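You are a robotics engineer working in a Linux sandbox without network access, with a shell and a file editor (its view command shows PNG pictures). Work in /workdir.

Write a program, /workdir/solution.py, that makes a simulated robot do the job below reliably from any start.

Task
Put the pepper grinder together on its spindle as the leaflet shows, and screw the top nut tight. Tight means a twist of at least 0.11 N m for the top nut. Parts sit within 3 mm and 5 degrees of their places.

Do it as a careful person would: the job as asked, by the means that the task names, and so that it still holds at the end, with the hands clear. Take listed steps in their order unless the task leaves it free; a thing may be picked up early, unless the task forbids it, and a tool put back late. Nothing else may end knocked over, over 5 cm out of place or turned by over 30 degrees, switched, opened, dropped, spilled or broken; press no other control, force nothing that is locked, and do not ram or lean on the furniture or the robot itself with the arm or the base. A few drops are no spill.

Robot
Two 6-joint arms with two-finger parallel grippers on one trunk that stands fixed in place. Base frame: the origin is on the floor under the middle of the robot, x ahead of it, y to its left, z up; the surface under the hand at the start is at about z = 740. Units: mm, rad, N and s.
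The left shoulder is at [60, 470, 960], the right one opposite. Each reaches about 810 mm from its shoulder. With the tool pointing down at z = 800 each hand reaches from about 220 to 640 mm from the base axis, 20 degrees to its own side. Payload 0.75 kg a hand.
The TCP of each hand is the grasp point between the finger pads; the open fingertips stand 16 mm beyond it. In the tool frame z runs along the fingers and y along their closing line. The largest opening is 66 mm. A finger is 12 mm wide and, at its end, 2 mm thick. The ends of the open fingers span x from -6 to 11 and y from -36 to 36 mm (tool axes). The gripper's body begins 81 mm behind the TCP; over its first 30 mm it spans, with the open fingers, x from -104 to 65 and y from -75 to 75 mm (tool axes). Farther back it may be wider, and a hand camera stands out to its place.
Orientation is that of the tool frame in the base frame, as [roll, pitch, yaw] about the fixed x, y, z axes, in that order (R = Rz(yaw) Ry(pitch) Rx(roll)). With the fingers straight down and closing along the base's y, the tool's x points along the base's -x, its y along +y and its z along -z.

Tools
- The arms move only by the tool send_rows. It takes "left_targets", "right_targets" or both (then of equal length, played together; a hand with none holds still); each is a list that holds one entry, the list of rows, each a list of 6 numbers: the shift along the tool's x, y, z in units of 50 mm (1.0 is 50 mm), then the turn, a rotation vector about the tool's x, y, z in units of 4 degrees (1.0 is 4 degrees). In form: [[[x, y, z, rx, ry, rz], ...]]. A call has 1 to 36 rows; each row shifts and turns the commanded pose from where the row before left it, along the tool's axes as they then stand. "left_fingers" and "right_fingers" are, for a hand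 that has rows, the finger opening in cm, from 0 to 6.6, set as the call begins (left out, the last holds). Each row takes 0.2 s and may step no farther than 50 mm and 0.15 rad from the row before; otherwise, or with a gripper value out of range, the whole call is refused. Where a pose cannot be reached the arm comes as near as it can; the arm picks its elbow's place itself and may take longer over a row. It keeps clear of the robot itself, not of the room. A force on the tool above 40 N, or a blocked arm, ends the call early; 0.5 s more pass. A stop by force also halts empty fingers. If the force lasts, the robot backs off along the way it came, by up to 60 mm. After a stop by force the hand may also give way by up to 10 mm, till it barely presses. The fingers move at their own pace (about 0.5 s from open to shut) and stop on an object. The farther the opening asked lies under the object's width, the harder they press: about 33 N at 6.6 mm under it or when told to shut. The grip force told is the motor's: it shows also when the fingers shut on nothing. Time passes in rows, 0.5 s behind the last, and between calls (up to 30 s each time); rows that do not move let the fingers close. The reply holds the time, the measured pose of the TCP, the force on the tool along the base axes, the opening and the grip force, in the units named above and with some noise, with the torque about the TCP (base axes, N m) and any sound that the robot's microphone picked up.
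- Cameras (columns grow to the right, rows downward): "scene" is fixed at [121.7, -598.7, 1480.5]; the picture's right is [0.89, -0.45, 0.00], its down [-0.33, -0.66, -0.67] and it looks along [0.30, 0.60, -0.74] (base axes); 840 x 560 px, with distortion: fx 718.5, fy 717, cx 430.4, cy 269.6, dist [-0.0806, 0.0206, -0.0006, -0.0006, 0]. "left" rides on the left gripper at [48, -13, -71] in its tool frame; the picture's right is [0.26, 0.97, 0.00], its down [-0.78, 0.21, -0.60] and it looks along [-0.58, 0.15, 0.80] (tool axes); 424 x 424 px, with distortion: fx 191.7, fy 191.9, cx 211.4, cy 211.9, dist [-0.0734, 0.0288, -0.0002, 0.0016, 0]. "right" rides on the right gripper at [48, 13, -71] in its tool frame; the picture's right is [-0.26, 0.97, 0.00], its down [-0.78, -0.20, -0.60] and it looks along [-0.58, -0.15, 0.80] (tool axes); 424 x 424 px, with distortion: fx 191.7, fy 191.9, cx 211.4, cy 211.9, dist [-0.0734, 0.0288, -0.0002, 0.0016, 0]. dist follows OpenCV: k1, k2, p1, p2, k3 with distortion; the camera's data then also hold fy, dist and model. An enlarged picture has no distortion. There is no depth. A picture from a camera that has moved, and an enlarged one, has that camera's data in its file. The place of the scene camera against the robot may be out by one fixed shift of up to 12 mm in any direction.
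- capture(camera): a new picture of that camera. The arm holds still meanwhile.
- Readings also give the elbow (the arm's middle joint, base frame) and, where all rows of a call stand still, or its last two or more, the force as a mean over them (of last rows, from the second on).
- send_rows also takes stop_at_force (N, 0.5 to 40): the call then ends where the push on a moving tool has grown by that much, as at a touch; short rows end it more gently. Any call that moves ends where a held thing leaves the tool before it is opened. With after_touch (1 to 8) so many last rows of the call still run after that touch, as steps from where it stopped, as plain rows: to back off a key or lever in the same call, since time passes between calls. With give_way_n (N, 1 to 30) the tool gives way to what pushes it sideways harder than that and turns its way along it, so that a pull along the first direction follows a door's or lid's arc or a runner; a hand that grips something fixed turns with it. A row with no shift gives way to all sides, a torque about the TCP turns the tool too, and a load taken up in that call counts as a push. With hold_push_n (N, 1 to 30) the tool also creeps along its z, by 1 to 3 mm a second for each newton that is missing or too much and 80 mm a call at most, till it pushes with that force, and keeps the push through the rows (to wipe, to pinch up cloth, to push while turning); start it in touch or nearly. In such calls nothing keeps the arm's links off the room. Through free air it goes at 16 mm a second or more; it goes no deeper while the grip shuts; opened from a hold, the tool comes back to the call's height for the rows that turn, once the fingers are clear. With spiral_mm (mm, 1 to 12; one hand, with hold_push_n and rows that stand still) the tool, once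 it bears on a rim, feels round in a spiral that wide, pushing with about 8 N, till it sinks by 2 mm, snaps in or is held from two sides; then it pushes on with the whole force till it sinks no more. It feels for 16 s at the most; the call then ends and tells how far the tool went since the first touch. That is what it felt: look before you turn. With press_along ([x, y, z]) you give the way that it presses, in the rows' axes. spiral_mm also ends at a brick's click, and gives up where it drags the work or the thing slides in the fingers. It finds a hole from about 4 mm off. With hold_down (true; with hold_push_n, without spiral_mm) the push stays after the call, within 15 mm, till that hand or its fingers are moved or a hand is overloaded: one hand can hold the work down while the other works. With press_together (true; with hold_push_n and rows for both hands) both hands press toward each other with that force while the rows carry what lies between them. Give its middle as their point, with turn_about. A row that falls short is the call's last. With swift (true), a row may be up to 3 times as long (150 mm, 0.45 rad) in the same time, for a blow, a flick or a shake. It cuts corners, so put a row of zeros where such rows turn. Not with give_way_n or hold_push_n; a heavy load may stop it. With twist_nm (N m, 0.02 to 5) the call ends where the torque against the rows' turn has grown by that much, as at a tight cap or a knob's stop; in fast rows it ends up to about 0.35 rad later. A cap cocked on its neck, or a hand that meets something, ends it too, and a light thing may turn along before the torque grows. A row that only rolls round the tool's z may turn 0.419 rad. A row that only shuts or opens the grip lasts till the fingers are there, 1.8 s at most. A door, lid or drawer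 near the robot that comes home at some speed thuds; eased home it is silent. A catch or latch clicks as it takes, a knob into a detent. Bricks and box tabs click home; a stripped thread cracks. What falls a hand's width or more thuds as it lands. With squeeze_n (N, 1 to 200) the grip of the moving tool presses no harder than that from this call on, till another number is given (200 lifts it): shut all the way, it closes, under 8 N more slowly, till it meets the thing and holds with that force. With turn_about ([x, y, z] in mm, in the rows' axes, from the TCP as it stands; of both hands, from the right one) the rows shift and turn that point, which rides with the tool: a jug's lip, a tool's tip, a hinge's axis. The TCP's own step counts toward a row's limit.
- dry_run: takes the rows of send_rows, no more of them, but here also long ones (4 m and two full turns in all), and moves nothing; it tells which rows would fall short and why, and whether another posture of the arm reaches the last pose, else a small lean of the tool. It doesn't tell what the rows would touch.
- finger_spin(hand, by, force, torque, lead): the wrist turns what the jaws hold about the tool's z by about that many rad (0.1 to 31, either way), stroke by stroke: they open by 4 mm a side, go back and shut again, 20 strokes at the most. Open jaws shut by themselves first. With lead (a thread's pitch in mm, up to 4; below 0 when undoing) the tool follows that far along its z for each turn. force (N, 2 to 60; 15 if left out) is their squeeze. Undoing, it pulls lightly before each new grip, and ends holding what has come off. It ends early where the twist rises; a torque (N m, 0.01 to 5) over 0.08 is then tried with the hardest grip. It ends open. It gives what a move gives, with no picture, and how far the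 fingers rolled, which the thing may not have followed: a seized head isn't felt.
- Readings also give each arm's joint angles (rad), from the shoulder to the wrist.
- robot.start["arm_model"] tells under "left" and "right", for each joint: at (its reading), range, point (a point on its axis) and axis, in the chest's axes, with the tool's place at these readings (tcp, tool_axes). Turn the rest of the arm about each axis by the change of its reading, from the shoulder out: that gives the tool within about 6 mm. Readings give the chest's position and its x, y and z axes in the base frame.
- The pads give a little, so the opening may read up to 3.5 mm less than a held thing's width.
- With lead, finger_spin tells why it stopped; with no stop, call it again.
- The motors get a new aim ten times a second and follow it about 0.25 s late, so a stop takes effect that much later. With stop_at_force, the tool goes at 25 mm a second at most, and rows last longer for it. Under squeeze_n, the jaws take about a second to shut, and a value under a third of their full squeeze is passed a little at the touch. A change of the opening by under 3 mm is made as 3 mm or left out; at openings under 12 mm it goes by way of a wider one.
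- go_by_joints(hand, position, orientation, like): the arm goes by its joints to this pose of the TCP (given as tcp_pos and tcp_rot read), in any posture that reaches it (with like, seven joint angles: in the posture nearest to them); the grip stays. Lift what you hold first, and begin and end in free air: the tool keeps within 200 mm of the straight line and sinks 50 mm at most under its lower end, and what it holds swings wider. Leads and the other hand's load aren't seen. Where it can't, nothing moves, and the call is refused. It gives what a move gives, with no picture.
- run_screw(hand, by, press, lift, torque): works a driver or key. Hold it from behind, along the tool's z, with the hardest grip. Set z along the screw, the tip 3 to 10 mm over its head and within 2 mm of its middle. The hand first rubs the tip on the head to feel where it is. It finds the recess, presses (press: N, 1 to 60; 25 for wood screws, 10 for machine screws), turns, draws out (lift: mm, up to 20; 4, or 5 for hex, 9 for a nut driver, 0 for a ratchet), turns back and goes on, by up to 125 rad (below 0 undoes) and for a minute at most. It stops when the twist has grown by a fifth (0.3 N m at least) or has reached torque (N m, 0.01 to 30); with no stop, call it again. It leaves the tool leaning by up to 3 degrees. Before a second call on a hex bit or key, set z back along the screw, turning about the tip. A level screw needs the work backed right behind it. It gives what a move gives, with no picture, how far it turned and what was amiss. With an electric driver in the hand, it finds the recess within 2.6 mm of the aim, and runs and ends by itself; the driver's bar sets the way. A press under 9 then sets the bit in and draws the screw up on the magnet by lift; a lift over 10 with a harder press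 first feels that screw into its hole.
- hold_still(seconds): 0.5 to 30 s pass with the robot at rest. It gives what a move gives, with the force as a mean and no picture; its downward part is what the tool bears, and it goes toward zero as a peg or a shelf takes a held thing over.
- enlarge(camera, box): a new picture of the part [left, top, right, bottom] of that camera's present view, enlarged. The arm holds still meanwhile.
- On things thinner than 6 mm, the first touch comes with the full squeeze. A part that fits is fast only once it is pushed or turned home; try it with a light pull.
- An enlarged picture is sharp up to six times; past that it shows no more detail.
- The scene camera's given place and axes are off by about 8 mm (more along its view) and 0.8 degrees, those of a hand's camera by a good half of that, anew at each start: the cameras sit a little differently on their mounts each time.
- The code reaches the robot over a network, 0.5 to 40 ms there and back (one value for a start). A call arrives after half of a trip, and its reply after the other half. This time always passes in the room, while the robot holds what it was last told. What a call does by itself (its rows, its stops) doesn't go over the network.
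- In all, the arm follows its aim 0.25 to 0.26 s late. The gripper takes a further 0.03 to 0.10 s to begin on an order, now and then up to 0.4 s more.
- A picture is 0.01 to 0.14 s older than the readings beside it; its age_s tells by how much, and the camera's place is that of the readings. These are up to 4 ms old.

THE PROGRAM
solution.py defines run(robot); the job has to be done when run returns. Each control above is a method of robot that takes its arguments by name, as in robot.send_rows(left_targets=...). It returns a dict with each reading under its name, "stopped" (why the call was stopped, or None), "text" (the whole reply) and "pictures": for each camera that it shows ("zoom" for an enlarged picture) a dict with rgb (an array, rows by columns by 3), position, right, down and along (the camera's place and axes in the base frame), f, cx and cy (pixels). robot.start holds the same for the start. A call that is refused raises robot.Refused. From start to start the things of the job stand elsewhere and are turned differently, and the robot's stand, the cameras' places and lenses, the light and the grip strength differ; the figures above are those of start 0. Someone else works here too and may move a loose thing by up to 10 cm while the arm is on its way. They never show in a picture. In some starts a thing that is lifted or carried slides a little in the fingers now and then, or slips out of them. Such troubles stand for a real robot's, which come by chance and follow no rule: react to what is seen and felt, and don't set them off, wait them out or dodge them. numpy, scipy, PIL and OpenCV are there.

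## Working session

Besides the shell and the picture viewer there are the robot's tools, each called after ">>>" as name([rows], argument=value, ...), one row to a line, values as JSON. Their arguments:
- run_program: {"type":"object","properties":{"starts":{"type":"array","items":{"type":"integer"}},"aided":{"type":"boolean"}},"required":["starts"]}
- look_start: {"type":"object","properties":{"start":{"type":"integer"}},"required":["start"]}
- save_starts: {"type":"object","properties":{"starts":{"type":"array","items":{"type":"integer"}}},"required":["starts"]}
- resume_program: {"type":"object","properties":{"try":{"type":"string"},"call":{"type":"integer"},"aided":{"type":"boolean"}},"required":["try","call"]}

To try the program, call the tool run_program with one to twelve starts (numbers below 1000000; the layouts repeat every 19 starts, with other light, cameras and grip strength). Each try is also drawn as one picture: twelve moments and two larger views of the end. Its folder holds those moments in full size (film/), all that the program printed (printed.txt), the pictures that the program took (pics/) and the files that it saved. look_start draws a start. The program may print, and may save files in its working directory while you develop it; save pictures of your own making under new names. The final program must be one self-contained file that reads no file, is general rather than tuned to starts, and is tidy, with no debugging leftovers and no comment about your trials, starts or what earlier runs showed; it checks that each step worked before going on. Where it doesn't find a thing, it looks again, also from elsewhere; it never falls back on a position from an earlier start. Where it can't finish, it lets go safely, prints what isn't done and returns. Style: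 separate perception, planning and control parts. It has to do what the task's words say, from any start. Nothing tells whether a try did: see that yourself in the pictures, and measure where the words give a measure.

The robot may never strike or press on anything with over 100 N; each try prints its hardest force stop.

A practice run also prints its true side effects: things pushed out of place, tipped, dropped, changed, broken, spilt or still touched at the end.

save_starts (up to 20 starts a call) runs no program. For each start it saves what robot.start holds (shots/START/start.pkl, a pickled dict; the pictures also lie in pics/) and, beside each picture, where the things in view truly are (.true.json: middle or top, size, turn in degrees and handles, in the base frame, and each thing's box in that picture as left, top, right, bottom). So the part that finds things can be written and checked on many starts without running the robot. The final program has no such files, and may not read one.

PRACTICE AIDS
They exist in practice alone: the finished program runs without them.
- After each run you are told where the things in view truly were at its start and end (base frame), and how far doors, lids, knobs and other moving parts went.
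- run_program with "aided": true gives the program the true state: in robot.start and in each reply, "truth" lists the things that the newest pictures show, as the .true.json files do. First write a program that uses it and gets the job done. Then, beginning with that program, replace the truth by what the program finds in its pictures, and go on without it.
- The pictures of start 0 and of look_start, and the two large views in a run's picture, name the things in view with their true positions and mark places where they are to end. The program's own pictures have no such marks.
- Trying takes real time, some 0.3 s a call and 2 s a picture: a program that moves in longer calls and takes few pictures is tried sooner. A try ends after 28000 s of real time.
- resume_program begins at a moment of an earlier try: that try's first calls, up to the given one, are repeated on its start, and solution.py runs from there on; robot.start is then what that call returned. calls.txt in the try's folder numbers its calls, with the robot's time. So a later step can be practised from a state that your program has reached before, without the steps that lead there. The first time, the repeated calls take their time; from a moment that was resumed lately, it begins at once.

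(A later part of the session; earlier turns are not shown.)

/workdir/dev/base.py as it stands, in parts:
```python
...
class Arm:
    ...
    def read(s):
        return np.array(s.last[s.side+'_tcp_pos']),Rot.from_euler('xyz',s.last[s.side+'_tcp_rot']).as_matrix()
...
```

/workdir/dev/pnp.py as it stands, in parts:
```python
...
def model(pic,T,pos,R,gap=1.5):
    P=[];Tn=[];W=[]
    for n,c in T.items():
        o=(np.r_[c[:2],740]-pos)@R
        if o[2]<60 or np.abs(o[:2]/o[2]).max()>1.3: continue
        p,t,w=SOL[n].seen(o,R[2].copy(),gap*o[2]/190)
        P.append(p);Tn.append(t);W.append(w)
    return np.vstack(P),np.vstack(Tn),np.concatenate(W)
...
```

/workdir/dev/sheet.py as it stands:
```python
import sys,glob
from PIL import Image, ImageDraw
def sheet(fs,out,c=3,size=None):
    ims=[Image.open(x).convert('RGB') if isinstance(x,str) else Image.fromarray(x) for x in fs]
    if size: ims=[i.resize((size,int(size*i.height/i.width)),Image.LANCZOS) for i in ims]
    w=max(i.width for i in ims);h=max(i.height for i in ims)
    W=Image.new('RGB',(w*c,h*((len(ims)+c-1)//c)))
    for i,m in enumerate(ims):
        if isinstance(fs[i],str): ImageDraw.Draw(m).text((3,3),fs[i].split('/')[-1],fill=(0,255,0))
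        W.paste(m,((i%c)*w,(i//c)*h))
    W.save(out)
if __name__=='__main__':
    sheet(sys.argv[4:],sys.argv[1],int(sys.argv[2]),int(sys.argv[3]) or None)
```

```bash
cd /workdir; cat runs/009*/printed.txt
```

```text
0 0 left ( 1.8  0.1  5.5) ( 0.3 -1.2  0.4) ( 0.3 -0.9 -0.5) ( 0.1 -1.0 -0.6) (-0.8 -0.4 -1.2) (-0.7 -0.6 -0.7) ( 0.4 -1.1  1.1) (-0.5  0.1 -1.0) plunge [ 0.   0.2 -2.3] [ 0.4  0.2 -4.5]
0 0 right ( 2.2  0.4  4.6) (-0.4 -0.5 -0.1) (-0.2 -0.1  0.2) (-0.6 -0.3 -0.4) ( 0.3  0.6  0.6) ( 0.4  0.2  0.0) (-0.4 -0.1 -0.8) (-0.5 -0.2 -0.6) plunge [ 0.7  0.5 -2.4] [-0.5  0.  -4. ]
0 1 left ( 0.6 -1.0  5.4) ( 0.5 -1.1  0.2) ( 0.5 -0.9 -0.4) ( 1.0 -1.2 -0.6) ( 0.4  0.4 -0.8) ( 0.0  0.6 -0.6) ( 0.0  0.6 -0.4) ( 0.0  0.0  0.5) plunge [ 0.3 -0.3 -3.1] [ 0.5 -0.1 -3.4]
0 1 right ( 0.3  2.2  4.4) ( 0.5  0.5  0.6) ( 0.5  0.2  0.2) ( 0.6  0.1  0.4) (-0.6 -0.8 -1.2) ( 0.0 -0.3  0.0) ( 0.7  0.3  0.7) ( 0.6  0.2  0.3) plunge [ 0.  -0.2 -3.9] [ 0.4  0.3 -3.6]
0 2 left ( 2.0 -1.1  5.2) (-0.3  0.5  0.3) ( 0.1  0.2 -0.1) (-0.1 -0.2  0.1) ( 0.0 -0.2  0.3) ( 0.0  0.0 -0.2) ( 0.1 -0.1 -0.7) ( 0.2  0.2 -0.3) plunge [-0.3 -0.5 -3.4] [ 0.6 -0.4 -4. ]
0 2 right ( 0.2  2.5  5.3) (-0.2  0.0 -0.8) ( 0.1  0.2 -0.9) ( 0.4  0.4 -0.8) (-0.6 -0.6 -1.8) (-0.2 -0.5 -0.4) ( 0.0 -0.4 -0.3) ( 0.3 -0.1  0.0) plunge [-0.6 -0.5 -2.8] [ 0.4  0.1 -3.2]
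0 3 left ( 0.9 -2.3  4.9) ( 0.7 -0.5  0.4) ( 0.2 -0.1  0.4) ( 0.5 -0.2  0.7) ( 0.3  0.0  0.2) ( 0.2  0.0  0.1) (-0.1  0.0 -0.7) (-0.1  0.0 -0.3) plunge [ 0.4  0.  -3.4] [-0.1  0.  -4.1]
0 3 right (-0.2  1.6  5.0) ( 0.0  1.0 -0.1) ( 0.1  0.5  0.2) ( 0.4  0.7 -0.3) (-0.3 -0.1  0.0) (-0.1 -0.1  0.3) ( 0.3  0.0  0.5) ( 0.3  0.0 -0.1) plunge [ 0.3  0.  -3.8] [-0.1  0.  -3.9]
0 4 left ( 2.2 -1.2  5.3) (-0.5 -1.0  0.4) (-0.6 -1.0  0.3) ( 0.0 -0.4 -0.1) (-0.7 -0.1  0.4) (-0.8 -0.5 -0.5) ( 0.1  0.0  0.5) ( 0.4  0.4  0.3) plunge [ 0.   0.  -4.1] [-0.3  0.2 -4.3]
0 4 right (-0.9  2.4  5.0) ( 0.8  0.4  0.3) ( 0.7 -0.1 -0.2) ( 0.9  0.0 -0.2) ( 0.4 -0.4 -0.6) ( 0.3 -0.5 -0.6) (-0.1 -0.6 -0.8) ( 0.2 -0.1 -0.1) plunge [ 0.2  0.1 -2.8] [ 0.4  0.2 -3.4]
25 0 left ( 0.7 -0.4  6.6) ( 0.2 -0.5  0.2) (-0.1 -0.3  0.0) ( 0.1 -0.8  0.2) (-0.1 -0.2 -0.8) (-0.3  0.2 -1.0) (-0.4 -0.1 -0.4) (-0.5  0.1 -0.7) plunge [ 0.3 -0.3 -1. ] [ 0.1 -0.4 -4.7]
25 0 right ( 0.8 -0.3  5.6) ( 0.9 -0.3  0.0) (-0.1 -0.1 -0.3) (-0.3 -0.4 -0.6) (-0.2  0.0 -0.1) (-0.3 -0.2 -0.4) (-0.2  0.1  0.1) (-0.2  0.1  0.1) plunge [ 0.  -0.2 -3.5] [ 0.2  0.6 -3.7]
25 1 left (-1.8 -1.7  7.7) ( 1.3 -0.8 -0.2) ( 1.3 -0.6 -1.7) ( 1.7 -0.5 -1.1) ( 1.5  0.3 -1.7) ( 1.3  0.7 -1.5) ( 1.3 -0.8  0.4) ( 0.3 -0.1 -0.7) plunge [ 0.4 -0.2 -2.5] [ 0.  -0.2 -3.7]
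25 1 right (-1.5  1.0  5.7) ( 0.5 -0.4 -0.7) ( 2.4 -0.9 -1.0) ( 2.5 -0.6 -0.8) ( 1.7 -0.3 -1.0) ( 1.0 -0.5 -1.1) ( 0.1  0.8 -0.1) ( 0.0  0.9 -0.2) plunge [-0.1 -0.3 -2.8] [ 0.4  0.2 -4.5]
25 2 left ( 3.4 -1.8  6.0) (-0.1  0.3 -0.4) ( 0.1  0.2  0.0) ( 0.2  0.7  0.1) (-0.5  0.3 -0.3) ( 0.0  0.2 -0.1) (-0.3 -0.2  0.0) ( 0.2  0.6 -0.3) plunge [ 0.4 -0.6 -3.7] [ 0.1  0.1 -4.9]
25 2 right ( 1.9  1.2  3.9) ( 1.1 -0.1 -0.1) ( 1.0 -0.9 -1.1) ( 0.9 -1.0 -1.5) ( 1.1 -1.0 -1.0) ( 0.4 -0.1 -0.3) (-0.1 -0.7 -1.2) ( 0.2  0.0  0.3) plunge [-0.1  0.2 -2.4] [ 0.5  0.  -4.2]
25 3 left ( 1.2 -2.2  6.0) ( 0.0  0.1  0.4) ( 0.5 -0.1 -0.1) ( 0.3  0.2  0.2) ( 0.1  0.6 -0.9) ( 0.2 -0.1  0.6) ( 0.0  0.6 -0.1) ( 0.3  0.4 -0.5) plunge [ 0.2 -0.2 -3.3] [ 0.2 -0.4 -5. ]
25 3 right ( 3.1  0.8  2.3) ( 0.9 -2.3  1.1) ( 1.1 -2.0  1.2) ( 0.3 -1.0  0.9) ( 0.6 -0.5  0.4) (-0.2 -0.3 -0.9) ( 0.0  0.4  0.6) (-0.5 -0.1 -0.5) plunge [ 0.5  0.5 -3.3] [ 0.   0.2 -4.4]
25 4 left ( 3.2 -1.2  5.9) (-0.3  1.1  0.0) (-0.6  0.6  0.6) (-0.4  0.7 -0.3) ( 0.2  0.2 -0.6) (-0.2  0.2 -0.4) (-0.1  0.1  1.0) ( 0.2  0.0  0.4) plunge [-0.1 -0.6 -4.9] [ 0.  -0.3 -3.5]
25 4 right ( 2.9 -0.4  2.4) ( 1.0 -0.1  0.0) ( 1.2  0.1  0.5) ( 0.9  0.1 -0.1) ( 0.9 -0.2 -0.1) ( 0.7 -0.3 -0.5) (-0.5  0.2 -0.6) (-0.6  0.3 -0.5) plunge [ 0.3  0.5 -1.8] [ 0.   0.1 -4.5]
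0 0 left (-0.7 -2.2  5.6) ( 0.9 -0.3 -0.2) ( 0.9 -0.5 -0.7) ( 1.0  0.3 -1.3) ( 0.9  0.6 -0.5) ( 1.2  0.4 -0.2) (-1.3  1.2 -1.5) ( 0.2 -0.3  0.4) plunge [ 1.  -0.6 -3.2] [-0.6  0.1 -3.4]
0 0 right ( 2.5  0.0  5.1) ( 0.1  0.6 -1.0) ( 0.0  0.6 -0.8) (-0.3  0.4 -1.1) ( 0.0  0.8  0.4) (-0.6  0.2 -0.9) (-0.9 -0.3 -1.0) (-0.3  0.0  0.5) plunge [ 0.5  0.4 -3. ] [-0.3 -0.3 -3.3]
0 1 left ( 1.4 -3.0  5.0) (-0.4  0.6 -1.1) ( 0.1  0.5 -0.1) (-0.1  1.4 -1.4) ( 0.1  1.8 -0.8) ( 0.2  0.4  0.7) ( 0.9 -0.7  1.4) (-0.4  0.2 -1.2) plunge [ 0.3 -0.3 -3.4] [-0.2 -0.4 -3.5]
0 1 right ( 1.3  1.7  5.0) (-0.8  0.0 -1.3) (-0.6  0.0 -0.9) (-0.3 -0.1 -0.3) ( 0.2  0.2  0.1) (-0.4 -0.6 -0.5) ( 0.7 -0.1  0.5) (-0.1 -0.4 -0.2) plunge [ 0.1  0.2 -3.6] [-0.1 -0.1 -4.4]
0 2 left ( 0.8 -0.9  4.4) ( 0.9 -0.2  0.7) ( 0.6 -0.4  0.6) ( 0.2 -1.6  1.3) ( 0.9  0.2  0.3) ( 0.7 -0.2 -1.4) ( 0.8 -0.2 -0.1) (-0.7  0.1 -0.7) plunge [-0.9  0.8 -3.1] [ 0.  -0.9 -3.7]
0 2 right ( 0.9  0.9  4.9) (-0.5  0.0 -0.7) (-1.0 -0.4 -1.0) (-0.7  0.9 -0.9) (-0.2  0.5  0.7) ( 0.0  0.1 -0.7) (-0.2 -0.1 -1.1) ( 0.1  0.4  0.6) plunge [ 0.4  0.4 -3.7] [-0.1 -0.2 -4.7]
0 3 left ( 2.5 -2.4  5.2) (-1.1  0.5  0.2) (-0.8  0.1  1.5) (-0.2 -0.2  0.3) (-0.7  0.2 -0.4) (-0.2  0.1  0.6) ( 0.2 -0.1 -0.4) ( 0.3 -0.2  0.2) plunge [ 0.   0.1 -4.2] [ 0.1 -0.2 -3.2]
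0 3 right ( 1.5 -0.2  4.0) ( 0.2  0.0 -0.1) (-1.6  1.6  1.4) (-1.4  2.0  0.9) (-0.6 -0.4 -0.4) ( 1.0 -0.1 -1.1) ( 0.5 -0.2  0.8) ( 0.3  0.0  1.3) plunge [-0.1 -0.3 -4.3] [-0.4 -0.4 -4.9]
0 4 left ( 2.3 -1.1  6.2) (-0.3 -1.3 -1.7) (-0.6 -1.0 -1.1) ( 0.5 -0.4 -0.3) ( 0.2  1.1 -0.7) (-0.3 -1.3  0.4) (-1.0  0.2 -1.0) (-0.3  0.3 -0.1) plunge [ 0.2 -0.2 -2.8] [-0.4  0.3 -3.7]
0 4 right ( 0.0  0.9  3.1) (-0.1  0.8  1.1) (-1.1  1.6  0.3) ( 0.4  0.9  1.6) ( 0.4  0.6  0.3) (-0.9 -0.6 -1.7) (-0.6 -0.4 -0.3) ( 0.3  0.2  0.8) plunge [-0.3 -0.1 -3.3] [ 0.4  0.2 -4.3]
25 0 left (-0.8 -2.5  6.1) ( 1.2  1.3 -0.1) ( 1.3  1.1  0.0) ( 1.1  1.6 -0.8) ( 0.9  0.4  0.3) (-0.7  1.1 -1.7) (-0.3  0.3 -0.3) (-0.1  0.4  0.5) plunge [ 0.8 -1.6 -2.6] [ 0.3 -0.4 -3.3]
25 0 right ( 0.8 -0.3  5.1) ( 0.6 -0.2  0.3) (-0.4 -0.2 -0.5) (-0.8 -0.9 -1.8) (-0.2  0.3  0.7) (-0.3  0.7  0.3) (-0.2  0.7  0.4) (-0.8  0.1 -1.0) plunge [ 0.2  0.  -2.8] [ 0.1  0.1 -3.6]
25 1 left ( 0.0 -2.0  6.0) (-1.1  0.3 -0.1) ( 0.5  0.4 -0.3) ( 0.5 -0.3 -0.8) ( 0.6 -0.1 -0.9) ( 0.7  0.4 -1.1) ( 1.1 -0.7  0.3) ( 0.4  0.4 -1.5) plunge [ 0.3 -0.3 -2.1] [ 0.5 -0.4 -3.8]
25 1 right (-1.9  0.3  4.9) ( 0.8  0.0  0.6) ( 1.3  0.2  0.1) ( 1.7  0.1 -0.5) ( 2.0 -0.4 -0.8) ( 0.3  0.0 -1.2) ( 0.6  0.8  0.2) ( 0.4  0.5 -0.4) plunge [ 0.2 -0.5 -2.6] [ 0.5  1.1 -4.2]
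25 2 left ( 3.8 -1.2  4.5) ( 0.5 -0.3  0.0) (-0.5 -0.9 -0.1) ( 1.2 -0.6  0.2) (-1.7  0.7 -0.1) (-0.1  1.0  1.0) ( 0.2  0.0 -0.6) (-0.3  0.4 -1.4) plunge [ 0.2 -0.6 -2.6] [ 0.3 -0.2 -4.1]
25 2 right ( 2.4  1.8  4.7) ( 0.4 -0.9 -1.9) ( 0.0 -1.6 -2.8) (-0.1 -1.4 -2.8) ( 0.2 -1.2 -1.8) ( 0.2 -0.3 -0.2) (-0.3 -0.5 -1.1) (-0.6 -0.5 -1.3) plunge [ 0.6  0.1 -0.3] [ 0.4  0.7 -3.8]
25 3 left ( 0.9 -3.2  5.4) ( 0.5  0.4 -1.1) ( 0.5  1.4 -0.3) ( 0.9  0.0 -0.4) ( 0.6  1.6  0.9) ( 1.6  0.7 -0.4) ( 0.7  1.0 -0.4) ( 0.0  0.0  0.3) plunge [-0.4  0.5 -3.6] [ 0.2 -0.5 -3.9]
25 3 right ( 1.1  1.1  2.7) ( 0.9  0.2  0.9) ( 1.0  0.5  0.0) ( 0.7  0.3 -0.7) ( 0.1 -1.2 -0.3) ( 0.4  0.2  0.5) ( 0.6  0.5  0.2) (-0.1 -0.4 -1.2) plunge [-0.1  0.  -3.1] [ 0.2  0.4 -3.8]
25 4 left ( 4.1 -0.7  4.4) (-0.7  0.6  0.6) (-0.9  1.3  0.3) (-1.4  1.3 -0.2) ( 0.6 -1.1  0.3) (-0.3  0.1  1.0) (-0.3  0.5 -0.7) ( 0.7 -0.2  0.5) plunge [-0.2  0.2 -3.9] [ 0.2 -0.5 -4.8]
25 4 right ( 3.1  0.4  3.4) (-0.6 -1.0 -2.0) (-0.6 -0.8 -1.9) ( 0.2  0.0 -0.9) ( 0.1 -0.2 -0.7) ( 0.2  0.2 -0.5) (-0.2 -0.5 -0.9) ( 0.5  0.1  0.1) plunge [-0.3  0.5 -1.9] [ 0.2  0.3 -4.4]
```

```bash
cd /workdir; python3 dev/sheet.py view/a.png 5 380 $(for i in $(seq 0 18); do echo shots/$i/pics/*right.png; done); ls shots/0 shots/0/pics; cat shots/0/pics/*right.json
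```

```text
shots/0:
pics
start.pkl

shots/0/pics:
000_left.json
000_left.png
000_left.true.json
000_right.json
000_right.png
000_right.true.json
000_scene.json
000_scene.png
000_scene.true.json
{"position": [260.1, -159.3, 1158.2], "right": [0.2523, 0.9676, -0.0138], "down": [0.7807, -0.1952, 0.5937], "along": [0.5717, -0.1606, -0.8046], "f": 191.7, "cx": 211.4, "cy": 211.9, "fy": 191.9, "dist": [-0.0734, 0.0288, -0.0002, 0.0016, 0], "model": "radial", "age_s": 0.105}
```

View /workdir/view/a.png

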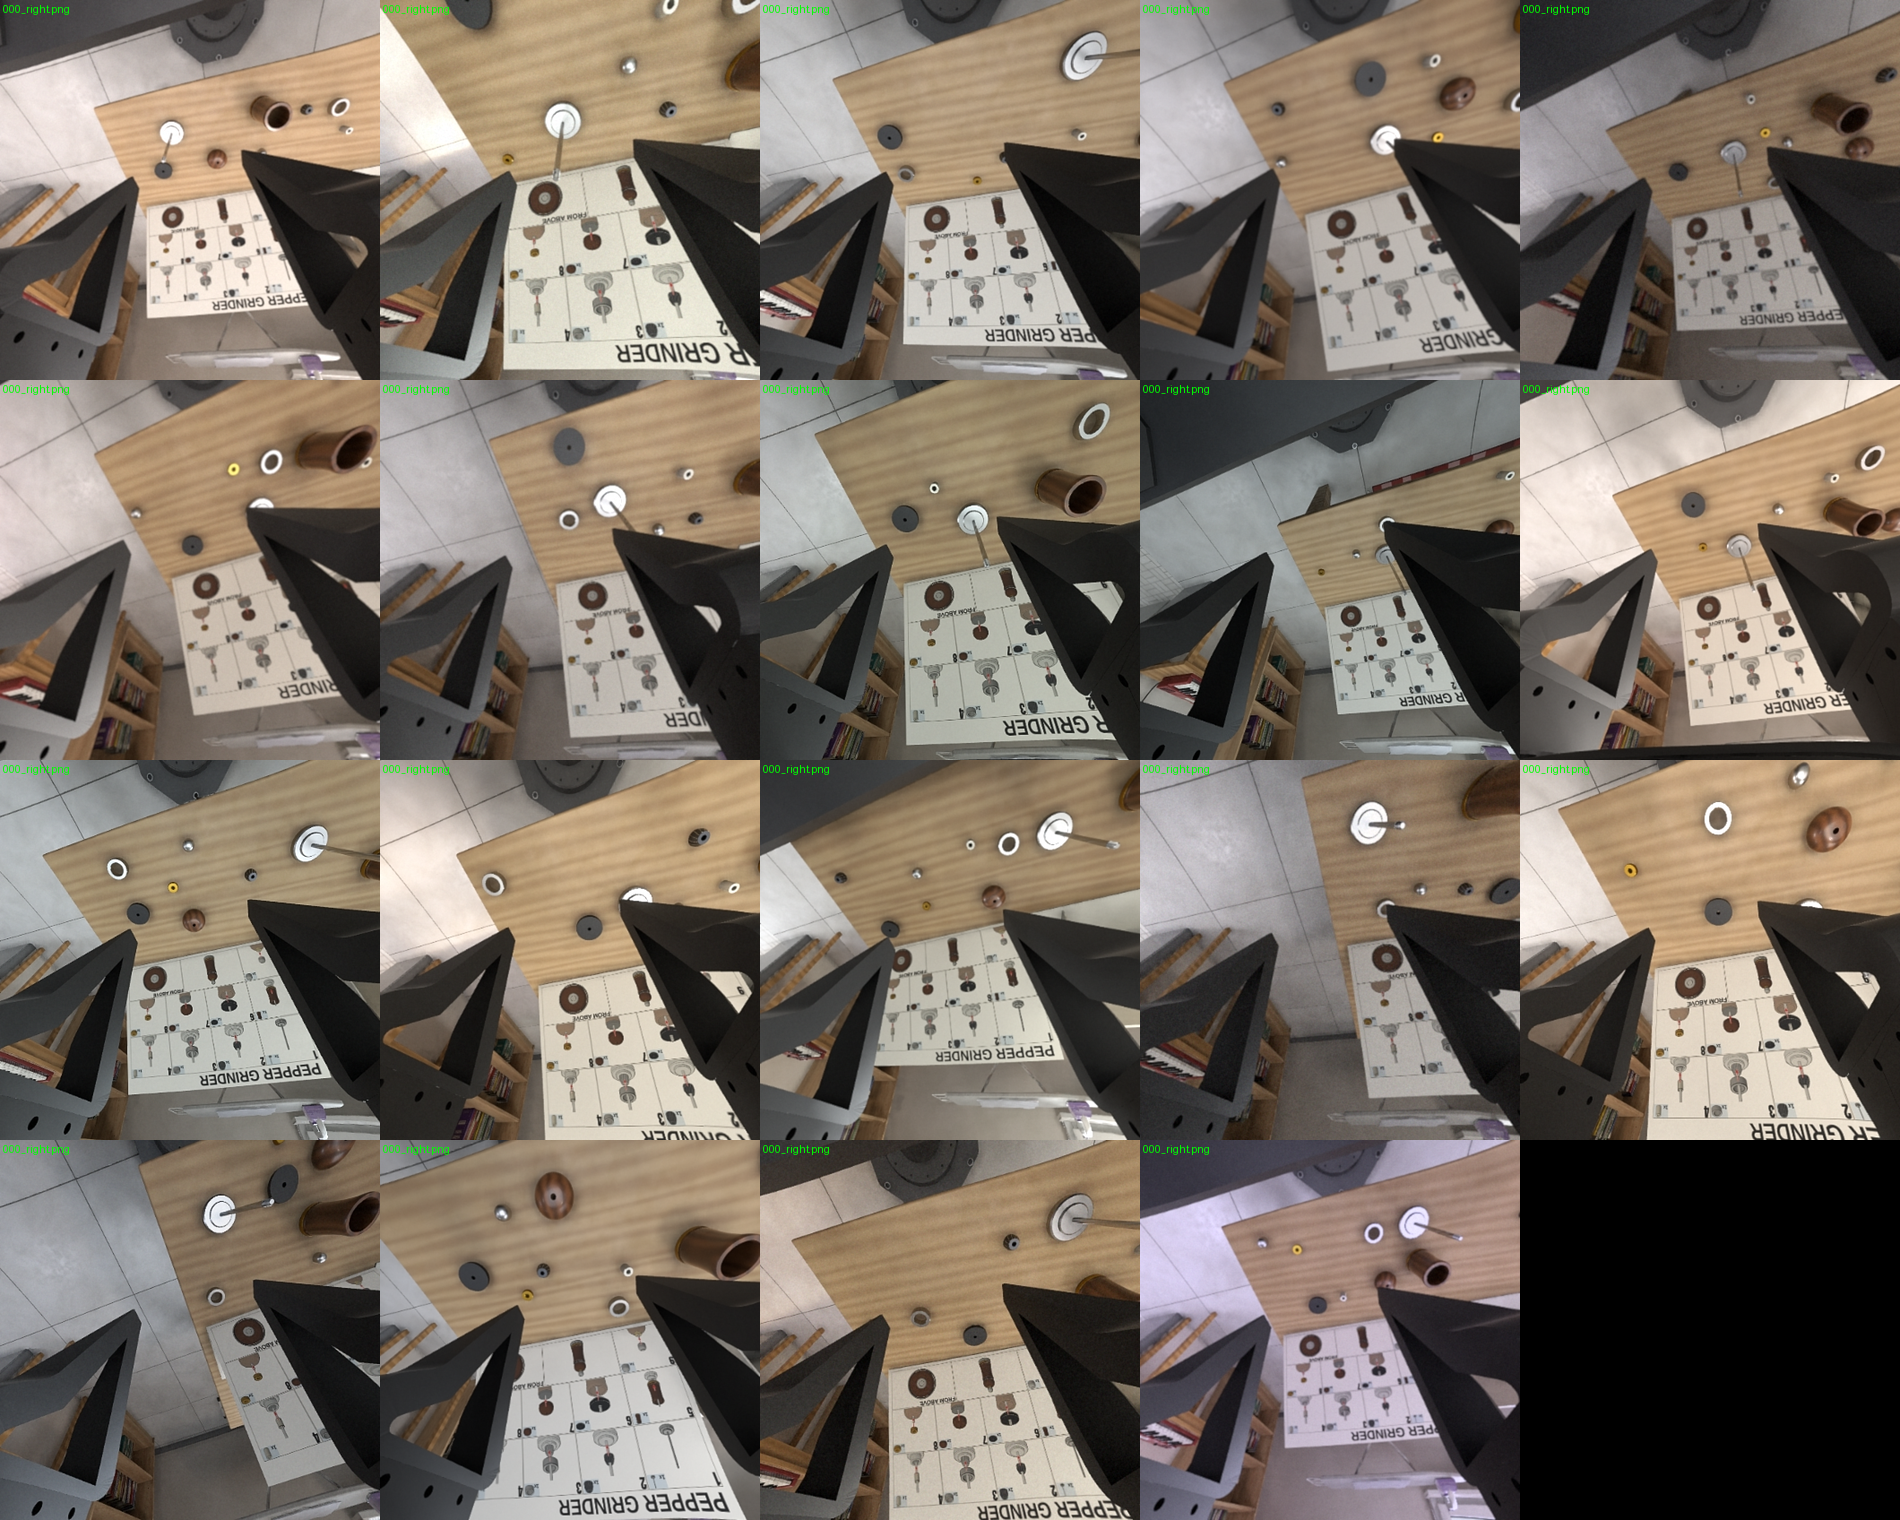

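```bash
cd /workdir; cat shots/0/pics/000_right.true.json | head -c 1500; echo; python3 - <<'EOF'
import pickle,json,numpy as np,glob
for s in range(19):
    T={}
    for f in glob.glob(f'shots/{s}/pics/*.true.json'):
        d=json.load(open(f)); d=d if isinstance(d,list) else d['things']
        for t in d: T.setdefault(t['name'],[]); (t['centre'] not in T[t['name']]) and T[t['name']].append(t['centre'])
    print(s,' '.join('%s(%d,%d)'%(n.split()[-1][:4] if 'burr' not in n else n[:4],c[0],c[1]) for n,v in sorted(T.items()) for c in v))
d=pickle.load(open('shots/0/start.pkl','rb')); print(d.keys()); print(d['arm_model']['right'])
EOF
```

```text
{"time_s": 0.0, "things": [{"name": "pepper grinder foot", "centre": [365.0, -232.0, 823.0], "size": [58.0, 58.0, 167.0], "yaw": 71.0, "tilt": 0, "foot_top_z": [740.0, 907.0], "box": [178, 133, 206, 182]}, {"name": "cone burr", "centre": [375.0, 82.0, 749.0], "size": [22.0, 22.0, 18.0], "yaw": -31.0, "tilt": 0, "foot_top_z": [740.0, 758.0], "box": [335, 116, 349, 129]}, {"name": "ring burr", "centre": [383.0, 151.0, 748.0], "size": [37.0, 35.0, 16.0], "yaw": 47.0, "tilt": 0, "foot_top_z": [740.0, 756.0], "box": [365, 109, 391, 130]}, {"name": "spindle bush", "centre": [439.0, 180.0, 752.0], "size": [15.0, 15.0, 24.0], "yaw": -103.0, "tilt": 0, "foot_top_z": [740.0, 764.0], "box": [378, 140, 394, 149]}, {"name": "pepper grinder barrel", "centre": [354.0, -19.0, 787.0], "size": [52.0, 52.0, 95.0], "yaw": 121.0, "tilt": 0, "foot_top_z": [740.0, 835.0], "box": [278, 106, 327, 147]}, {"name": "spindle guide", "centre": [459.0, -281.0, 747.0], "size": [49.0, 47.0, 15.0], "yaw": -118.0, "tilt": 0, "foot_top_z": [740.0, 755.0], "box": [172, 181, 193, 200]}, {"name": "pepper grinder head", "centre": [455.0, -135.0, 756.0], "size": [52.0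, 49.0, 32.0], "yaw": -163.0, "tilt": 0, "foot_top_z": [740.0, 772.0], "box": [231, 166, 254, 189]}, {"name": "brass collar", "centre": [534.0, 24.0, 744.0], "size": [20.0, 20.0, 8.0], "yaw": -46.0, "tilt": 0, "foot_top_z": [740.0, 748.0]}, {"name": "top nut", "centre": [462.0, -17.0, 750.0], "size": [21.0, 21.0, 20.0], "yaw": 127.0, "tilt": 0, "foot_to
0 coll(534,24) cone(375,82) leaf(674,-165) barr(354,-19) foot(365,-232) head(455,-135) ring(383,151) bush(439,180) guid(459,-281) nut(462,-17)
1 coll(475,-243) cone(454,38) auge(785,10) towe(790,-85) leaf(624,-65) leaf(616,360) barr(424,141) foot(432,-123) head(367,280) ring(349,104) bush(338,22) guid(276,-190) nut(382,-19)
2 coll(535,-28) cone(486,37) leaf(674,-15) leaf(666,410) barr(448,416) foot(340,161) head(497,320) ring(481,-183) bush(462,176) guid(392,-183) nut(532,136)
3 coll(479,-4) cone(337,-277) leaf(674,-115) leaf(666,310) barr(332,124) foot(451,-107) head(408,24) ring(452,137) bush(345,-21) guid(342,-117) nut(428,-315)
4 coll(388,-3) cone(348,215) leaf(666,310) barr(373,120) foot(413,-79) head(484,193) ring(523,2) bush(309,-21) guid(421,-225) nut(423,41)
5 coll(381,-119) cone(307,53) leaf(674,-115) leaf(666,310) barr(399,20) foot(476,-84) head(364,158) ring(390,-54) bush(445,101) guid(502,-241) nut(391,-325)
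6 coll(481,-112) cone(481,39) leaf(674,-65) leaf(666,360) barr(428,124) foot(410,-124) head(384,265) ring(425,-204) bush(392,3) guid(313,-176) nut(487,-34)
7 coll(294,227) cone(489,190) leaf(624,-15) leaf(616,410) barr(390,106) foot(414,-36) head(409,329) ring(316,152) bush(342,-88) guid(380,-157) nut(412,174)
8 coll(486,-237) cone(585,183) leaf(716,360) leaf(724,-65) barr(490,92) foot(479,-49) head(490,226) ring(395,-37) bush(360,209) guid(581,28) nut(454,-126)
9 coll(490,-255) cone(530,-29) leaf(724,-165) barr(490,49) foot(511,-172) head(549,176) ring(405,94) bush(417,28) guid(390,-242) nut(450,-75)
10 coll(394,-125) cone(409,30) leaf(674,-115) barr(449,274) foot(380,135) head(476,-102) ring(331,-215) bush(478,43) guid(428,-216) nut(329,-76)
11 coll(489,154) cone(354,116) leaf(674,-15) leaf(666,410) barr(416,239) foot(429,18) head(524,306) ring(331,-205) bush(438,168) guid(453,-69) nut(461,93)
12 coll(384,-174) cone(264,-336) leaf(574,-165) leaf(566,260) barr(292,226) foot(310,104) head(403,-19) ring(306,24) bush(286,-44) guid(417,-290) nut(307,-163)
13 coll(534,-229) cone(486,-128) leaf(674,-165) barr(347,-139) foot(346,-307) head(471,124) ring(496,-284) bush(364,77) guid(504,-54) nut(469,-217)
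14 coll(321,-178) cone(470,367) leaf(624,-15) leaf(616,410) barr(429,291) foot(463,100) head(337,120) ring(290,-25) bush(278,182) guid(423,-53) nut(271,80)
15 coll(299,-32) cone(327,167) leaf(674,-15) barr(431,32) foot(370,-146) head(336,46) ring(511,-186) bush(457,250) guid(360,-32) nut(506,49)
16 coll(416,-105) cone(380,-62) leaf(624,-65) leaf(616,360) barr(396,182) foot(303,270) head(288,-16) ring(477,55) bush(409,73) guid(359,-179) nut(287,-92)
17 coll(409,177) cone(304,131) leaf(616,460) leaf(624,35) barr(416,276) foot(290,213) head(281,387) ring(398,-45) bush(361,338) guid(467,50) nut(393,-147)
18 coll(300,-153) cone(328,310) leaf(624,-65) barr(381,111) foot(300,92) head(415,33) ring(302,12) bush(431,-73) guid(445,-143) nut(269,-220)
dict_keys(['stopped', 'text', 'time_s', 'left_tcp_pos', 'left_tcp_rot', 'left_contact_force', 'left_torque', 'left_opening', 'left_finger_force', 'left_joint angles', 'left_elbow', 'right_tcp_pos', 'right_tcp_rot', 'right_contact_force', 'right_torque', 'right_opening', 'right_finger_force', 'right_joint angles', 'right_elbow', 'chest position', 'chest axes', 'pictures', 'arm_model'])
{'at': [0.87598, 0.10996, 0.0, 1.34181, -0.00192, 1.70396, 0.87109], 'range': [[-3.05433, 3.05433], [-1.81514, 1.22173], [0.0, 0.0], [0.03491, 3.10669], [-3.05433, 3.05433], [-1.8326, 2.19911], [-3.05433, 3.05433]], 'point': [[60.0, -470.0, -48.1], [60.0, -470.0, 0.0], [60.0, -470.0, 0.0], [119.0, -399.3, 291.7], [246.1, -246.7, 315.4], [309.7, -170.4, 327.3], [308.9, -171.7, 222.6]], 'axis': [[0.0, 0.0, 1.0], [-0.7682, 0.6402, 0.0], [0.0, 0.0, 0.0], [-0.7682, 0.6402, 0.0], [0.6357, 0.7628, 0.1188], [-0.768, 0.6404, -0.002], [-0.0076, -0.0122, -0.9999]], 'slides': [False, False, False, False, False, False, False], 'tcp': [308.2, -172.9, 127.6], 'tool_axes':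 [[-1.0, -0.0038, 0.0068], [-0.0039, 0.9999, -0.0121], [-0.0068, -0.0122, -0.9999]]}
```

```bash
mkdir -p /workdir/src; cd /workdir; cat > src/a_head.py <<'EOF'
"""Put the pepper grinder together on its spindle and screw the top nut tight.

Units are mm, rad, N and s. A pose is a 4 x 4 matrix; unless said otherwise it is in the base frame.
"""
from collections import namedtuple

import cv2
import numpy as np
from scipy.optimize import least_squares
from scipy.spatial.transform import Rotation

SIDES = {"left": 1.0, "right": -1.0}
UP = np.array([0.0, 0.0, 1.0])


class Failure(Exception):
    """A step of the job could not be done."""


# ======================================================================================
# Geometry
# ======================================================================================

def unit(v):
    v = np.asarray(v, float)
    return v / np.maximum(np.linalg.norm(v, axis=-1, keepdims=True), 1e-12)


def turn(vector):
    return Rotation.from_rotvec(vector).as_matrix()


def turn_vector(matrix):
    return Rotation.from_matrix(matrix).as_rotvec()


def angle_between(a, b):
    return np.arctan2(np.linalg.norm(np.cross(a, b), axis=-1), (a * b).sum(-1))


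def turn_onto(a, b):
    """The smallest rotation that takes the direction a to b."""
    return turn(unit(np.cross(a, b)) * angle_between(a, b))


def pose(rotation=np.eye(3), position=np.zeros(3)):
    rotation, position = np.asarray(rotation, float), np.asarray(position, float)
    out = np.zeros(np.broadcast_shapes(rotation.shape[:-2], position.shape[:-1]) + (4, 4))
    out[..., :3, :3], out[..., :3, 3], out[..., 3, 3] = rotation, position, 1.0
    return out


def inverse(frame):
    back = np.swapaxes(frame[..., :3, :3], -1, -2)
    return pose(back, -(back @ frame[..., :3, 3:])[..., 0])


def transform(frame, points):
    return points @ frame[:3, :3].T + frame[:3, 3]


def shifted(frame, shift):
    return pose(frame[..., :3, :3], frame[..., :3, 3] + shift)


def between(start, end, shares):
    """Poses on the straight way from start to end."""
    shares = np.asarray(shares, float)[:, None]
    spin = turn_vector(start[:3, :3].T @ end[:3, :3])
    return pose(start[:3, :3] @ turn(shares * spin), start[:3, 3] + shares * (end[:3, 3] - start[:3, 3]))


def hand_turn(yaw, tilt):
    """Fingers down, closing level, leaning out by tilt toward the heading yaw."""
    yaw, tilt = np.broadcast_arrays(np.asarray(yaw, float), np.asarray(tilt, float))
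    angles = np.stack([np.pi - tilt, yaw], -1)
    return Rotation.from_euler("yz", angles.reshape(-1, 2)).as_matrix().reshape(yaw.shape + (3, 3))

EOF
cat > src/k_kin.py <<'EOF'

class Kinematics:
    """One arm: waist, shoulder, elbow and a wrist whose three axes meet."""

    def __init__(self, model, chest):
        joints = [j for j, axis in enumerate(model["axis"]) if np.any(axis)]
        points = np.array(model["point"])[joints] + chest
        tool = pose(np.array(model["tool_axes"]).T, np.array(model["tcp"]) + chest)
        self.shoulder = points[1]
        self.upper, self.fore, self.hand = np.linalg.norm(np.diff([*points[[1, 2, 4]], tool[:3, 3]], axis=0), axis=1)
        zero = self.angles(tool) - np.array(model["at"])[joints]
        self.limits = np.array(model["range"])[joints] + zero[:, None]

    def wrist(self, tool):
        return tool[..., :3, 3] - self.hand * tool[..., :3, 2]

    def angles(self, tool):
        """Joint angles, elbow up, for one or many poses of the tool."""
        reach = self.wrist(tool) - self.shoulder
        length = np.linalg.norm(reach, axis=-1)
        waist = np.arctan2(reach[..., 1], reach[..., 0])
        dip = -np.arcsin(reach[..., 2] / length)
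        upper, fore = (np.arccos(np.clip((a * a + length ** 2 - b * b) / (2 * a * length), -1, 1))
                       for a, b in ((self.upper, self.fore), (self.fore, self.upper)))
        level = np.stack([-np.sin(waist), np.cos(waist), 0 * waist], -1)
        slope = dip + fore
        forearm = np.stack([np.cos(waist) * np.cos(slope), np.sin(waist) * np.cos(slope), -np.sin(slope)], -1)
        closing, along = tool[..., :3, 1], tool[..., :3, 2]
        hinge = unit(np.cross(forearm, along))
        twist, roll = (np.arctan2((np.cross(a, b) * axis).sum(-1), (a * b).sum(-1))
                       for a, b, axis in ((level, hinge, forearm), (hinge, closing, along)))
        return np.stack([waist, dip - upper, upper + fore, twist, angle_between(forearm, along), roll], -1)

    def links(self, angles):
        """The elbow's place and the tool's pose at these joint angles."""
        frame, places = np.eye(3), [self.shoulder]
        for joint, (axis, length) in enumerate(zip((2, 1, 1, 0, 1, 0), (0, self.upper, self.fore, 0, self.hand, 0))):
            cos, sin = np.cos(angles[..., joint]), np.sin(angles[..., joint])
            step = np.zeros(cos.shape + (3, 3))
            i, j = (axis + 1) % 3, (axis + 2) % 3
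            step[..., axis, axis], step[..., i, i], step[..., j, j] = 1, cos, cos
            step[..., j, i], step[..., i, j] = sin, -sin
            frame = frame @ step
            places.append(places[-1] + length * frame[..., 0])
        return places[2], pose(frame[..., ::-1] * [-1, 1, 1], places[-1])

    def tool(self, angles):
        return self.links(angles)[1]

EOF
python3 - <<'EOF'
import pickle
exec(open('src/a_head.py').read()); exec(open('src/k_kin.py').read())
np.set_printoptions(precision=3,suppress=True,linewidth=170)
D=pickle.load(open('runs/005_start3/log.pkl','rb'))
print(hand_turn(0,0),hand_turn(0,.3))
for side in SIDES:
    K=Kinematics(D['start']['arm_model'][side],np.array(D['start']['chest position'])); print(K.upper,K.fore,K.hand,K.limits.T)
    E=[]
    for l in D['log']:
        if l['kind']=='go' and l['side']==side:
            r=l['r']; T=pose(Rotation.from_euler('xyz',r[side+'_tcp_rot']).as_matrix(),r[side+'_tcp_pos'])
            q=K.angles(T); e,T2=K.links(q); E.append(np.r_[q-np.array(r[side+'_joint angles'])[[0,1,3,4,5,6]],np.abs(T2-T).max(),e-r[side+'_elbow']])
    print(np.mean(E,0),np.std(E,0))
EOF
```

```text
[[-1.  0.  0.]
 [ 0.  1.  0.]
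 [-0.  0. -1.]] [[-0.955  0.     0.296]
 [ 0.     1.     0.   ]
 [-0.296  0.    -0.955]]
305.8742715561412 299.9844495969749 199.7325461711235 [[-4.926 -3.19  -0.161 -3.053 -1.833 -4.917]
 [ 1.183 -0.153  2.911  3.056  2.198  1.191]]
[-1.665 -1.374 -0.197  0.111 -0.    -0.726  0.     0.071 -0.009  0.067] [0.466 0.001 0.001 0.386 0.001 1.48  0.    0.328 0.341 0.344]
305.8265194517964 300.0031499834626 199.7210554748797 [[-3.054 -3.19  -0.161 -3.055 -1.833 -3.053]
 [ 3.055 -0.153  2.911  3.054  2.199  3.055]]
[-0.001 -1.375 -0.195 -0.    -0.001  0.     0.    -0.045  0.13   0.05 ] [0.001 0.001 0.001 0.001 0.001 0.002 0.    0.335 0.307 0.371]
```

```bash
cd /workdir; python3 - <<'EOF'
s=open('src/k_kin.py').read()
s=s.replace('''        zero = self.angles(tool) - np.array(model["at"])[joints]
        self.limits = np.array(model["range"])[joints] + zero[:, None]
''','''        sense = np.where([1, 0, 0, 1, 0, 1], np.sign(model["axis"][0][2]), 1.0)[:, None]
        travel = (np.array(model["range"]) - np.array(model["at"])[:, None])[joints]
        self.limits = np.sort(self.angles(tool)[:, None] + sense * travel)
''')
open('src/k_kin.py','w').write(s)
import pickle
exec(open('src/a_head.py').read()); exec(open('src/k_kin.py').read())
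np.set_printoptions(precision=3,suppress=True,linewidth=170)
for s in range(19):
  D=pickle.load(open(f'shots/{s}/start.pkl','rb'))
  for side in SIDES:
    K=Kinematics(D['arm_model'][side],np.array(D['chest position'])); print(s,side,np.array([K.upper,K.fore,K.hand]),K.limits[:,0],D[side+'_tcp_pos'],D[side+'_tcp_rot'],D['chest position'])
EOF
```

```text
0 left [305.896 299.927 199.722] [-3.055 -3.19  -0.161 -3.054 -1.833 -3.055] [278.1, 76.9, 1068.1] [3.129, -0.009, 3.135] [-0.1, 0.1, 960.1]
0 right [305.889 300.048 199.721] [-3.054 -3.191 -0.16  -3.055 -1.833 -3.053] [308.2, -172.7, 1087.6] [-3.13, -0.007, -3.138] [-0.1, 0.1, 960.1]
1 left [305.861 300.04  199.723] [-3.054 -3.19  -0.16  -3.054 -1.833 -3.055] [314.7, 160.5, 1073.2] [3.129, -0.009, 3.138] [-0.0, 0.1, 960.0]
1 right [305.802 300.033 199.728] [-3.054 -3.19  -0.161 -3.055 -1.833 -3.054] [402.3, -106.6, 963.1] [-3.13, -0.01, -3.136] [-0.0, 0.1, 960.0]
2 left [305.83  299.962 199.717] [-3.054 -3.19  -0.161 -3.054 -1.833 -3.055] [354.7, 336.1, 1063.3] [3.135, -0.011, 3.14] [-0.0, -0.0, 960.1]
2 right [305.774 300.058 199.729] [-3.054 -3.19  -0.161 -3.055 -1.833 -3.053] [350.5, -33.1, 1011.7] [-3.128, -0.011, -3.137] [-0.0, -0.0, 960.1]
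3 left [305.874 299.984 199.733] [-3.055 -3.19  -0.161 -3.054 -1.833 -3.055] [341.2, 88.5, 995.4] [3.126, -0.011, 3.138] [-0.1, 0.2, 960.1]
3 right [305.827 300.003 199.721] [-3.054 -3.19  -0.161 -3.055 -1.833 -3.053] [364.3, -203.6, 998.4] [-3.131, -0.01, -3.138] [-0.1, 0.2, 960.1]
4 left [305.878 299.977 199.82 ] [-3.054 -3.19  -0.161 -3.054 -1.833 -3.055] [321.9, 145.0, 1024.9] [3.131, -0.009, 3.138] [-0.1, -0.1, 960.1]
4 right [305.892 299.921 199.719] [-3.054 -3.19  -0.161 -3.055 -1.833 -3.053] [277.6, -76.9, 1054.0] [-3.13, -0.005, -3.136] [-0.1, -0.1, 960.1]
5 left [305.847 300.063 199.731] [-3.054 -3.19  -0.161 -3.054 -1.833 -3.055] [334.4, 112.8, 1020.9] [3.128, -0.011, 3.138] [0.1, -0.0, 959.9]
5 right [305.915 299.906 199.721] [-3.054 -3.19  -0.161 -3.055 -1.833 -3.053] [362.1, -207.4, 1032.3] [-3.131, -0.01, -3.138] [0.1, -0.0, 959.9]
6 left [305.888 300.    199.73 ] [-3.054 -3.19  -0.161 -3.054 -1.833 -3.055] [374.8, 182.9, 996.5] [3.129, -0.012, 3.138] [0.1, -0.0, 960.1]
6 right [305.819 299.934 199.722] [-3.054 -3.19  -0.161 -3.055 -1.833 -3.053] [368.9, -194.0, 996.2] [-3.131, -0.011, -3.138] [0.1, -0.0, 960.1]
7 left [305.872 299.956 199.721] [-3.055 -3.19  -0.161 -3.054 -1.833 -3.055] [328.8, 258.3, 1068.1] [3.131, -0.01, 3.14] [-0.1, -0.2, 960.1]
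7 right [305.804 300.031 199.735] [-3.054 -3.19  -0.161 -3.055 -1.833 -3.053] [345.3, -65.0, 986.1] [-3.126, -0.011, -3.136] [-0.1, -0.2, 960.1]
8 left [305.857 300.025 199.728] [-3.055 -3.19  -0.161 -3.054 -1.833 -3.055] [382.3, 166.0, 986.2] [3.131, -0.012, 3.138] [-0.0, 0.0, 960.0]
8 right [305.822 299.988 199.821] [-3.054 -3.19  -0.161 -3.055 -1.833 -3.053] [260.7, -124.3, 1078.8] [-3.129, -0.007, -3.138] [-0.0, 0.0, 960.0]
9 left [305.801 299.991 199.725] [-3.054 -3.19  -0.161 -3.054 -1.833 -3.055] [324.9, 136.9, 987.1] [3.131, -0.01, 3.138] [0.0, 0.1, 959.9]
9 right [305.848 300.055 199.824] [-3.054 -3.19  -0.161 -3.055 -1.833 -3.053] [363.5, -204.8, 1029.9] [-3.131, -0.01, -3.138] [0.0, 0.1, 959.9]
10 left [305.832 299.988 199.727] [-3.054 -3.19  -0.161 -3.054 -1.833 -3.055] [306.6, 177.2, 1064.3] [3.129, -0.01, 3.14] [-0.0, 0.1, 960.0]
10 right [305.888 300.01  199.728] [-3.054 -3.19  -0.16  -3.055 -1.833 -3.053] [342.1, -85.6, 1027.7] [-3.129, -0.01, -3.137] [-0.0, 0.1, 960.0]
11 left [305.869 299.976 199.726] [-3.054 -3.19  -0.161 -3.054 -1.833 -3.055] [360.9, 209.4, 1014.4] [3.133, -0.012, 3.14] [0.0, 0.2, 960.0]
11 right [305.908 299.945 199.727] [-3.054 -3.19  -0.161 -3.055 -1.833 -3.053] [345.2, -68.1, 963.5] [-3.128, -0.01, -3.136] [0.0, 0.2, 960.0]
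12 left [305.872 299.982 199.719] [-3.054 -3.19  -0.161 -3.054 -1.833 -3.055] [303.2, 181.9, 1072.1] [3.133, -0.01, 3.14] [0.1, -0.1, 959.8]
12 right [305.871 299.99  199.725] [-3.054 -3.19  -0.161 -3.055 -1.833 -3.053] [280.8, -64.6, 1061.5] [-3.129, -0.009, -3.136] [0.1, -0.1, 959.8]
13 left [305.858 300.024 199.735] [-3.054 -3.19  -0.161 -3.054 -1.833 -3.055] [285.1, -35.1, 961.9] [3.124, -0.007, 3.136] [-0.0, -0.1, 960.0]
13 right [305.835 300.036 199.718] [-3.054 -3.19  -0.16  -3.055 -1.834 -3.053] [383.8, -375.6, 1011.3] [-3.138, -0.012, -3.141] [-0.0, -0.1, 960.0]
14 left [305.844 300.043 199.719] [-3.054 -3.19  -0.161 -3.054 -1.833 -3.055] [362.5, 359.6, 1050.5] [3.136, -0.012, -3.141] [-0.1, 0.1, 960.0]
14 right [305.847 300.013 199.731] [-3.054 -3.19  -0.161 -3.055 -1.833 -3.053] [349.2, -40.9, 962.4] [-3.128, -0.011, -3.138] [-0.1, 0.1, 960.0]
15 left [305.849 300.002 199.728] [-3.055 -3.19  -0.161 -3.054 -1.833 -3.055] [345.4, 65.5, 963.6] [3.128, -0.009, 3.138] [0.0, -0.2, 960.0]
15 right [305.844 300.01  199.724] [-3.054 -3.19  -0.161 -3.055 -1.833 -3.053] [410.7, -255.0, 1003.8] [-3.131, -0.011, -3.138] [0.0, -0.2, 960.0]
16 left [305.906 299.974 199.719] [-3.054 -3.19  -0.161 -3.054 -1.833 -3.055] [338.1, 245.2, 1075.6] [3.136, -0.012, 3.14] [0.0, -0.0, 959.9]
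16 right [305.871 299.992 199.732] [-3.054 -3.19  -0.16  -3.055 -1.833 -3.054] [352.0, -11.2, 962.3] [-3.126, -0.009, -3.138] [0.0, -0.0, 959.9]
17 left [305.839 300.031 199.723] [-3.054 -3.19  -0.161 -3.054 -1.833 -3.055] [356.9, 375.9, 1031.3] [3.136, -0.014, -3.141] [0.0, 0.0, 960.0]
17 right [305.85  299.977 199.832] [-3.054 -3.19  -0.161 -3.055 -1.833 -3.054] [287.1, 24.7, 962.6] [-3.126, -0.008, -3.138] [0.0, 0.0, 960.0]
18 left [305.873 300.002 199.821] [-3.055 -3.19  -0.161 -3.054 -1.833 -3.055] [263.2, 119.6, 1071.8] [3.131, -0.009, 3.14] [-0.2, 0.1, 960.0]
18 right [305.882 299.986 199.726] [-3.054 -3.19  -0.161 -3.055 -1.833 -3.054] [276.6, -82.1, 1077.4] [-3.128, -0.007, -3.137] [-0.2, 0.1, 960.0]
```

```bash
cd /workdir; python3 - <<'EOF'
import pickle
D=pickle.load(open('runs/008_start3/log.pkl','rb'))
P=[l for l in D['log'] if l['kind']=='pic']
for l in P[:2]+P[10:11]: print(l['box'],{k:v for k,v in l['pic'].items() if k!='rgb'},l['pic']['rgb'].shape, l['r'].keys())
from dev.sheet import sheet
sheet([l['pic']['rgb'] for l in P[:10]],'view/a.png',4)
EOF
```

```text
None {'position': array([ 295.9, -129.7, 1020. ]), 'right': array([-0.2619,  0.9651, -0.0026]), 'down': array([0.7751, 0.212 , 0.5951]), 'along': array([ 0.5749,  0.1538, -0.8036]), 'f': 191.7, 'cx': 211.4, 'cy': 211.9, 'fy': 191.9, 'dist': array([-0.0734,  0.0288, -0.0002,  0.0016,  0.    ]), 'model': 'radial', 'age_s': 0.025} (424, 424, 3) dict_keys(['stopped', 'text', 'taken', 'truth', 'pictures'])
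[120, 120, 320, 320] {'position': array([ 295.9, -129.7, 1020. ]), 'right': array([-0.2619,  0.9651, -0.0026]), 'down': array([0.7751, 0.212 , 0.5951]), 'along': array([ 0.5749,  0.1538, -0.8036]), 'f': 392.1, 'cx': 194.1, 'cy': 194.3, 'age_s': 0.022} (424, 424, 3) dict_keys(['stopped', 'text', '2.05 times; it has an f, cx and cy of its own', 'truth', 'pictures'])
[160, 60, 260, 160] {'position': array([ 294.6, -129.4, 1016.9]), 'right': array([-0.2662,  0.964 , -0.004 ]), 'down': array([0.7772, 0.2171, 0.5907]), 'along': array([ 0.5702,  0.1541, -0.8069]), 'f': 768.0, 'cx': 218.8, 'cy': 632.9, 'age_s': 0.026} (424, 424, 3) dict_keys(['stopped', 'text', '4.01 times; it has an f, cx and cy of its own', 'truth', 'pictures'])
```

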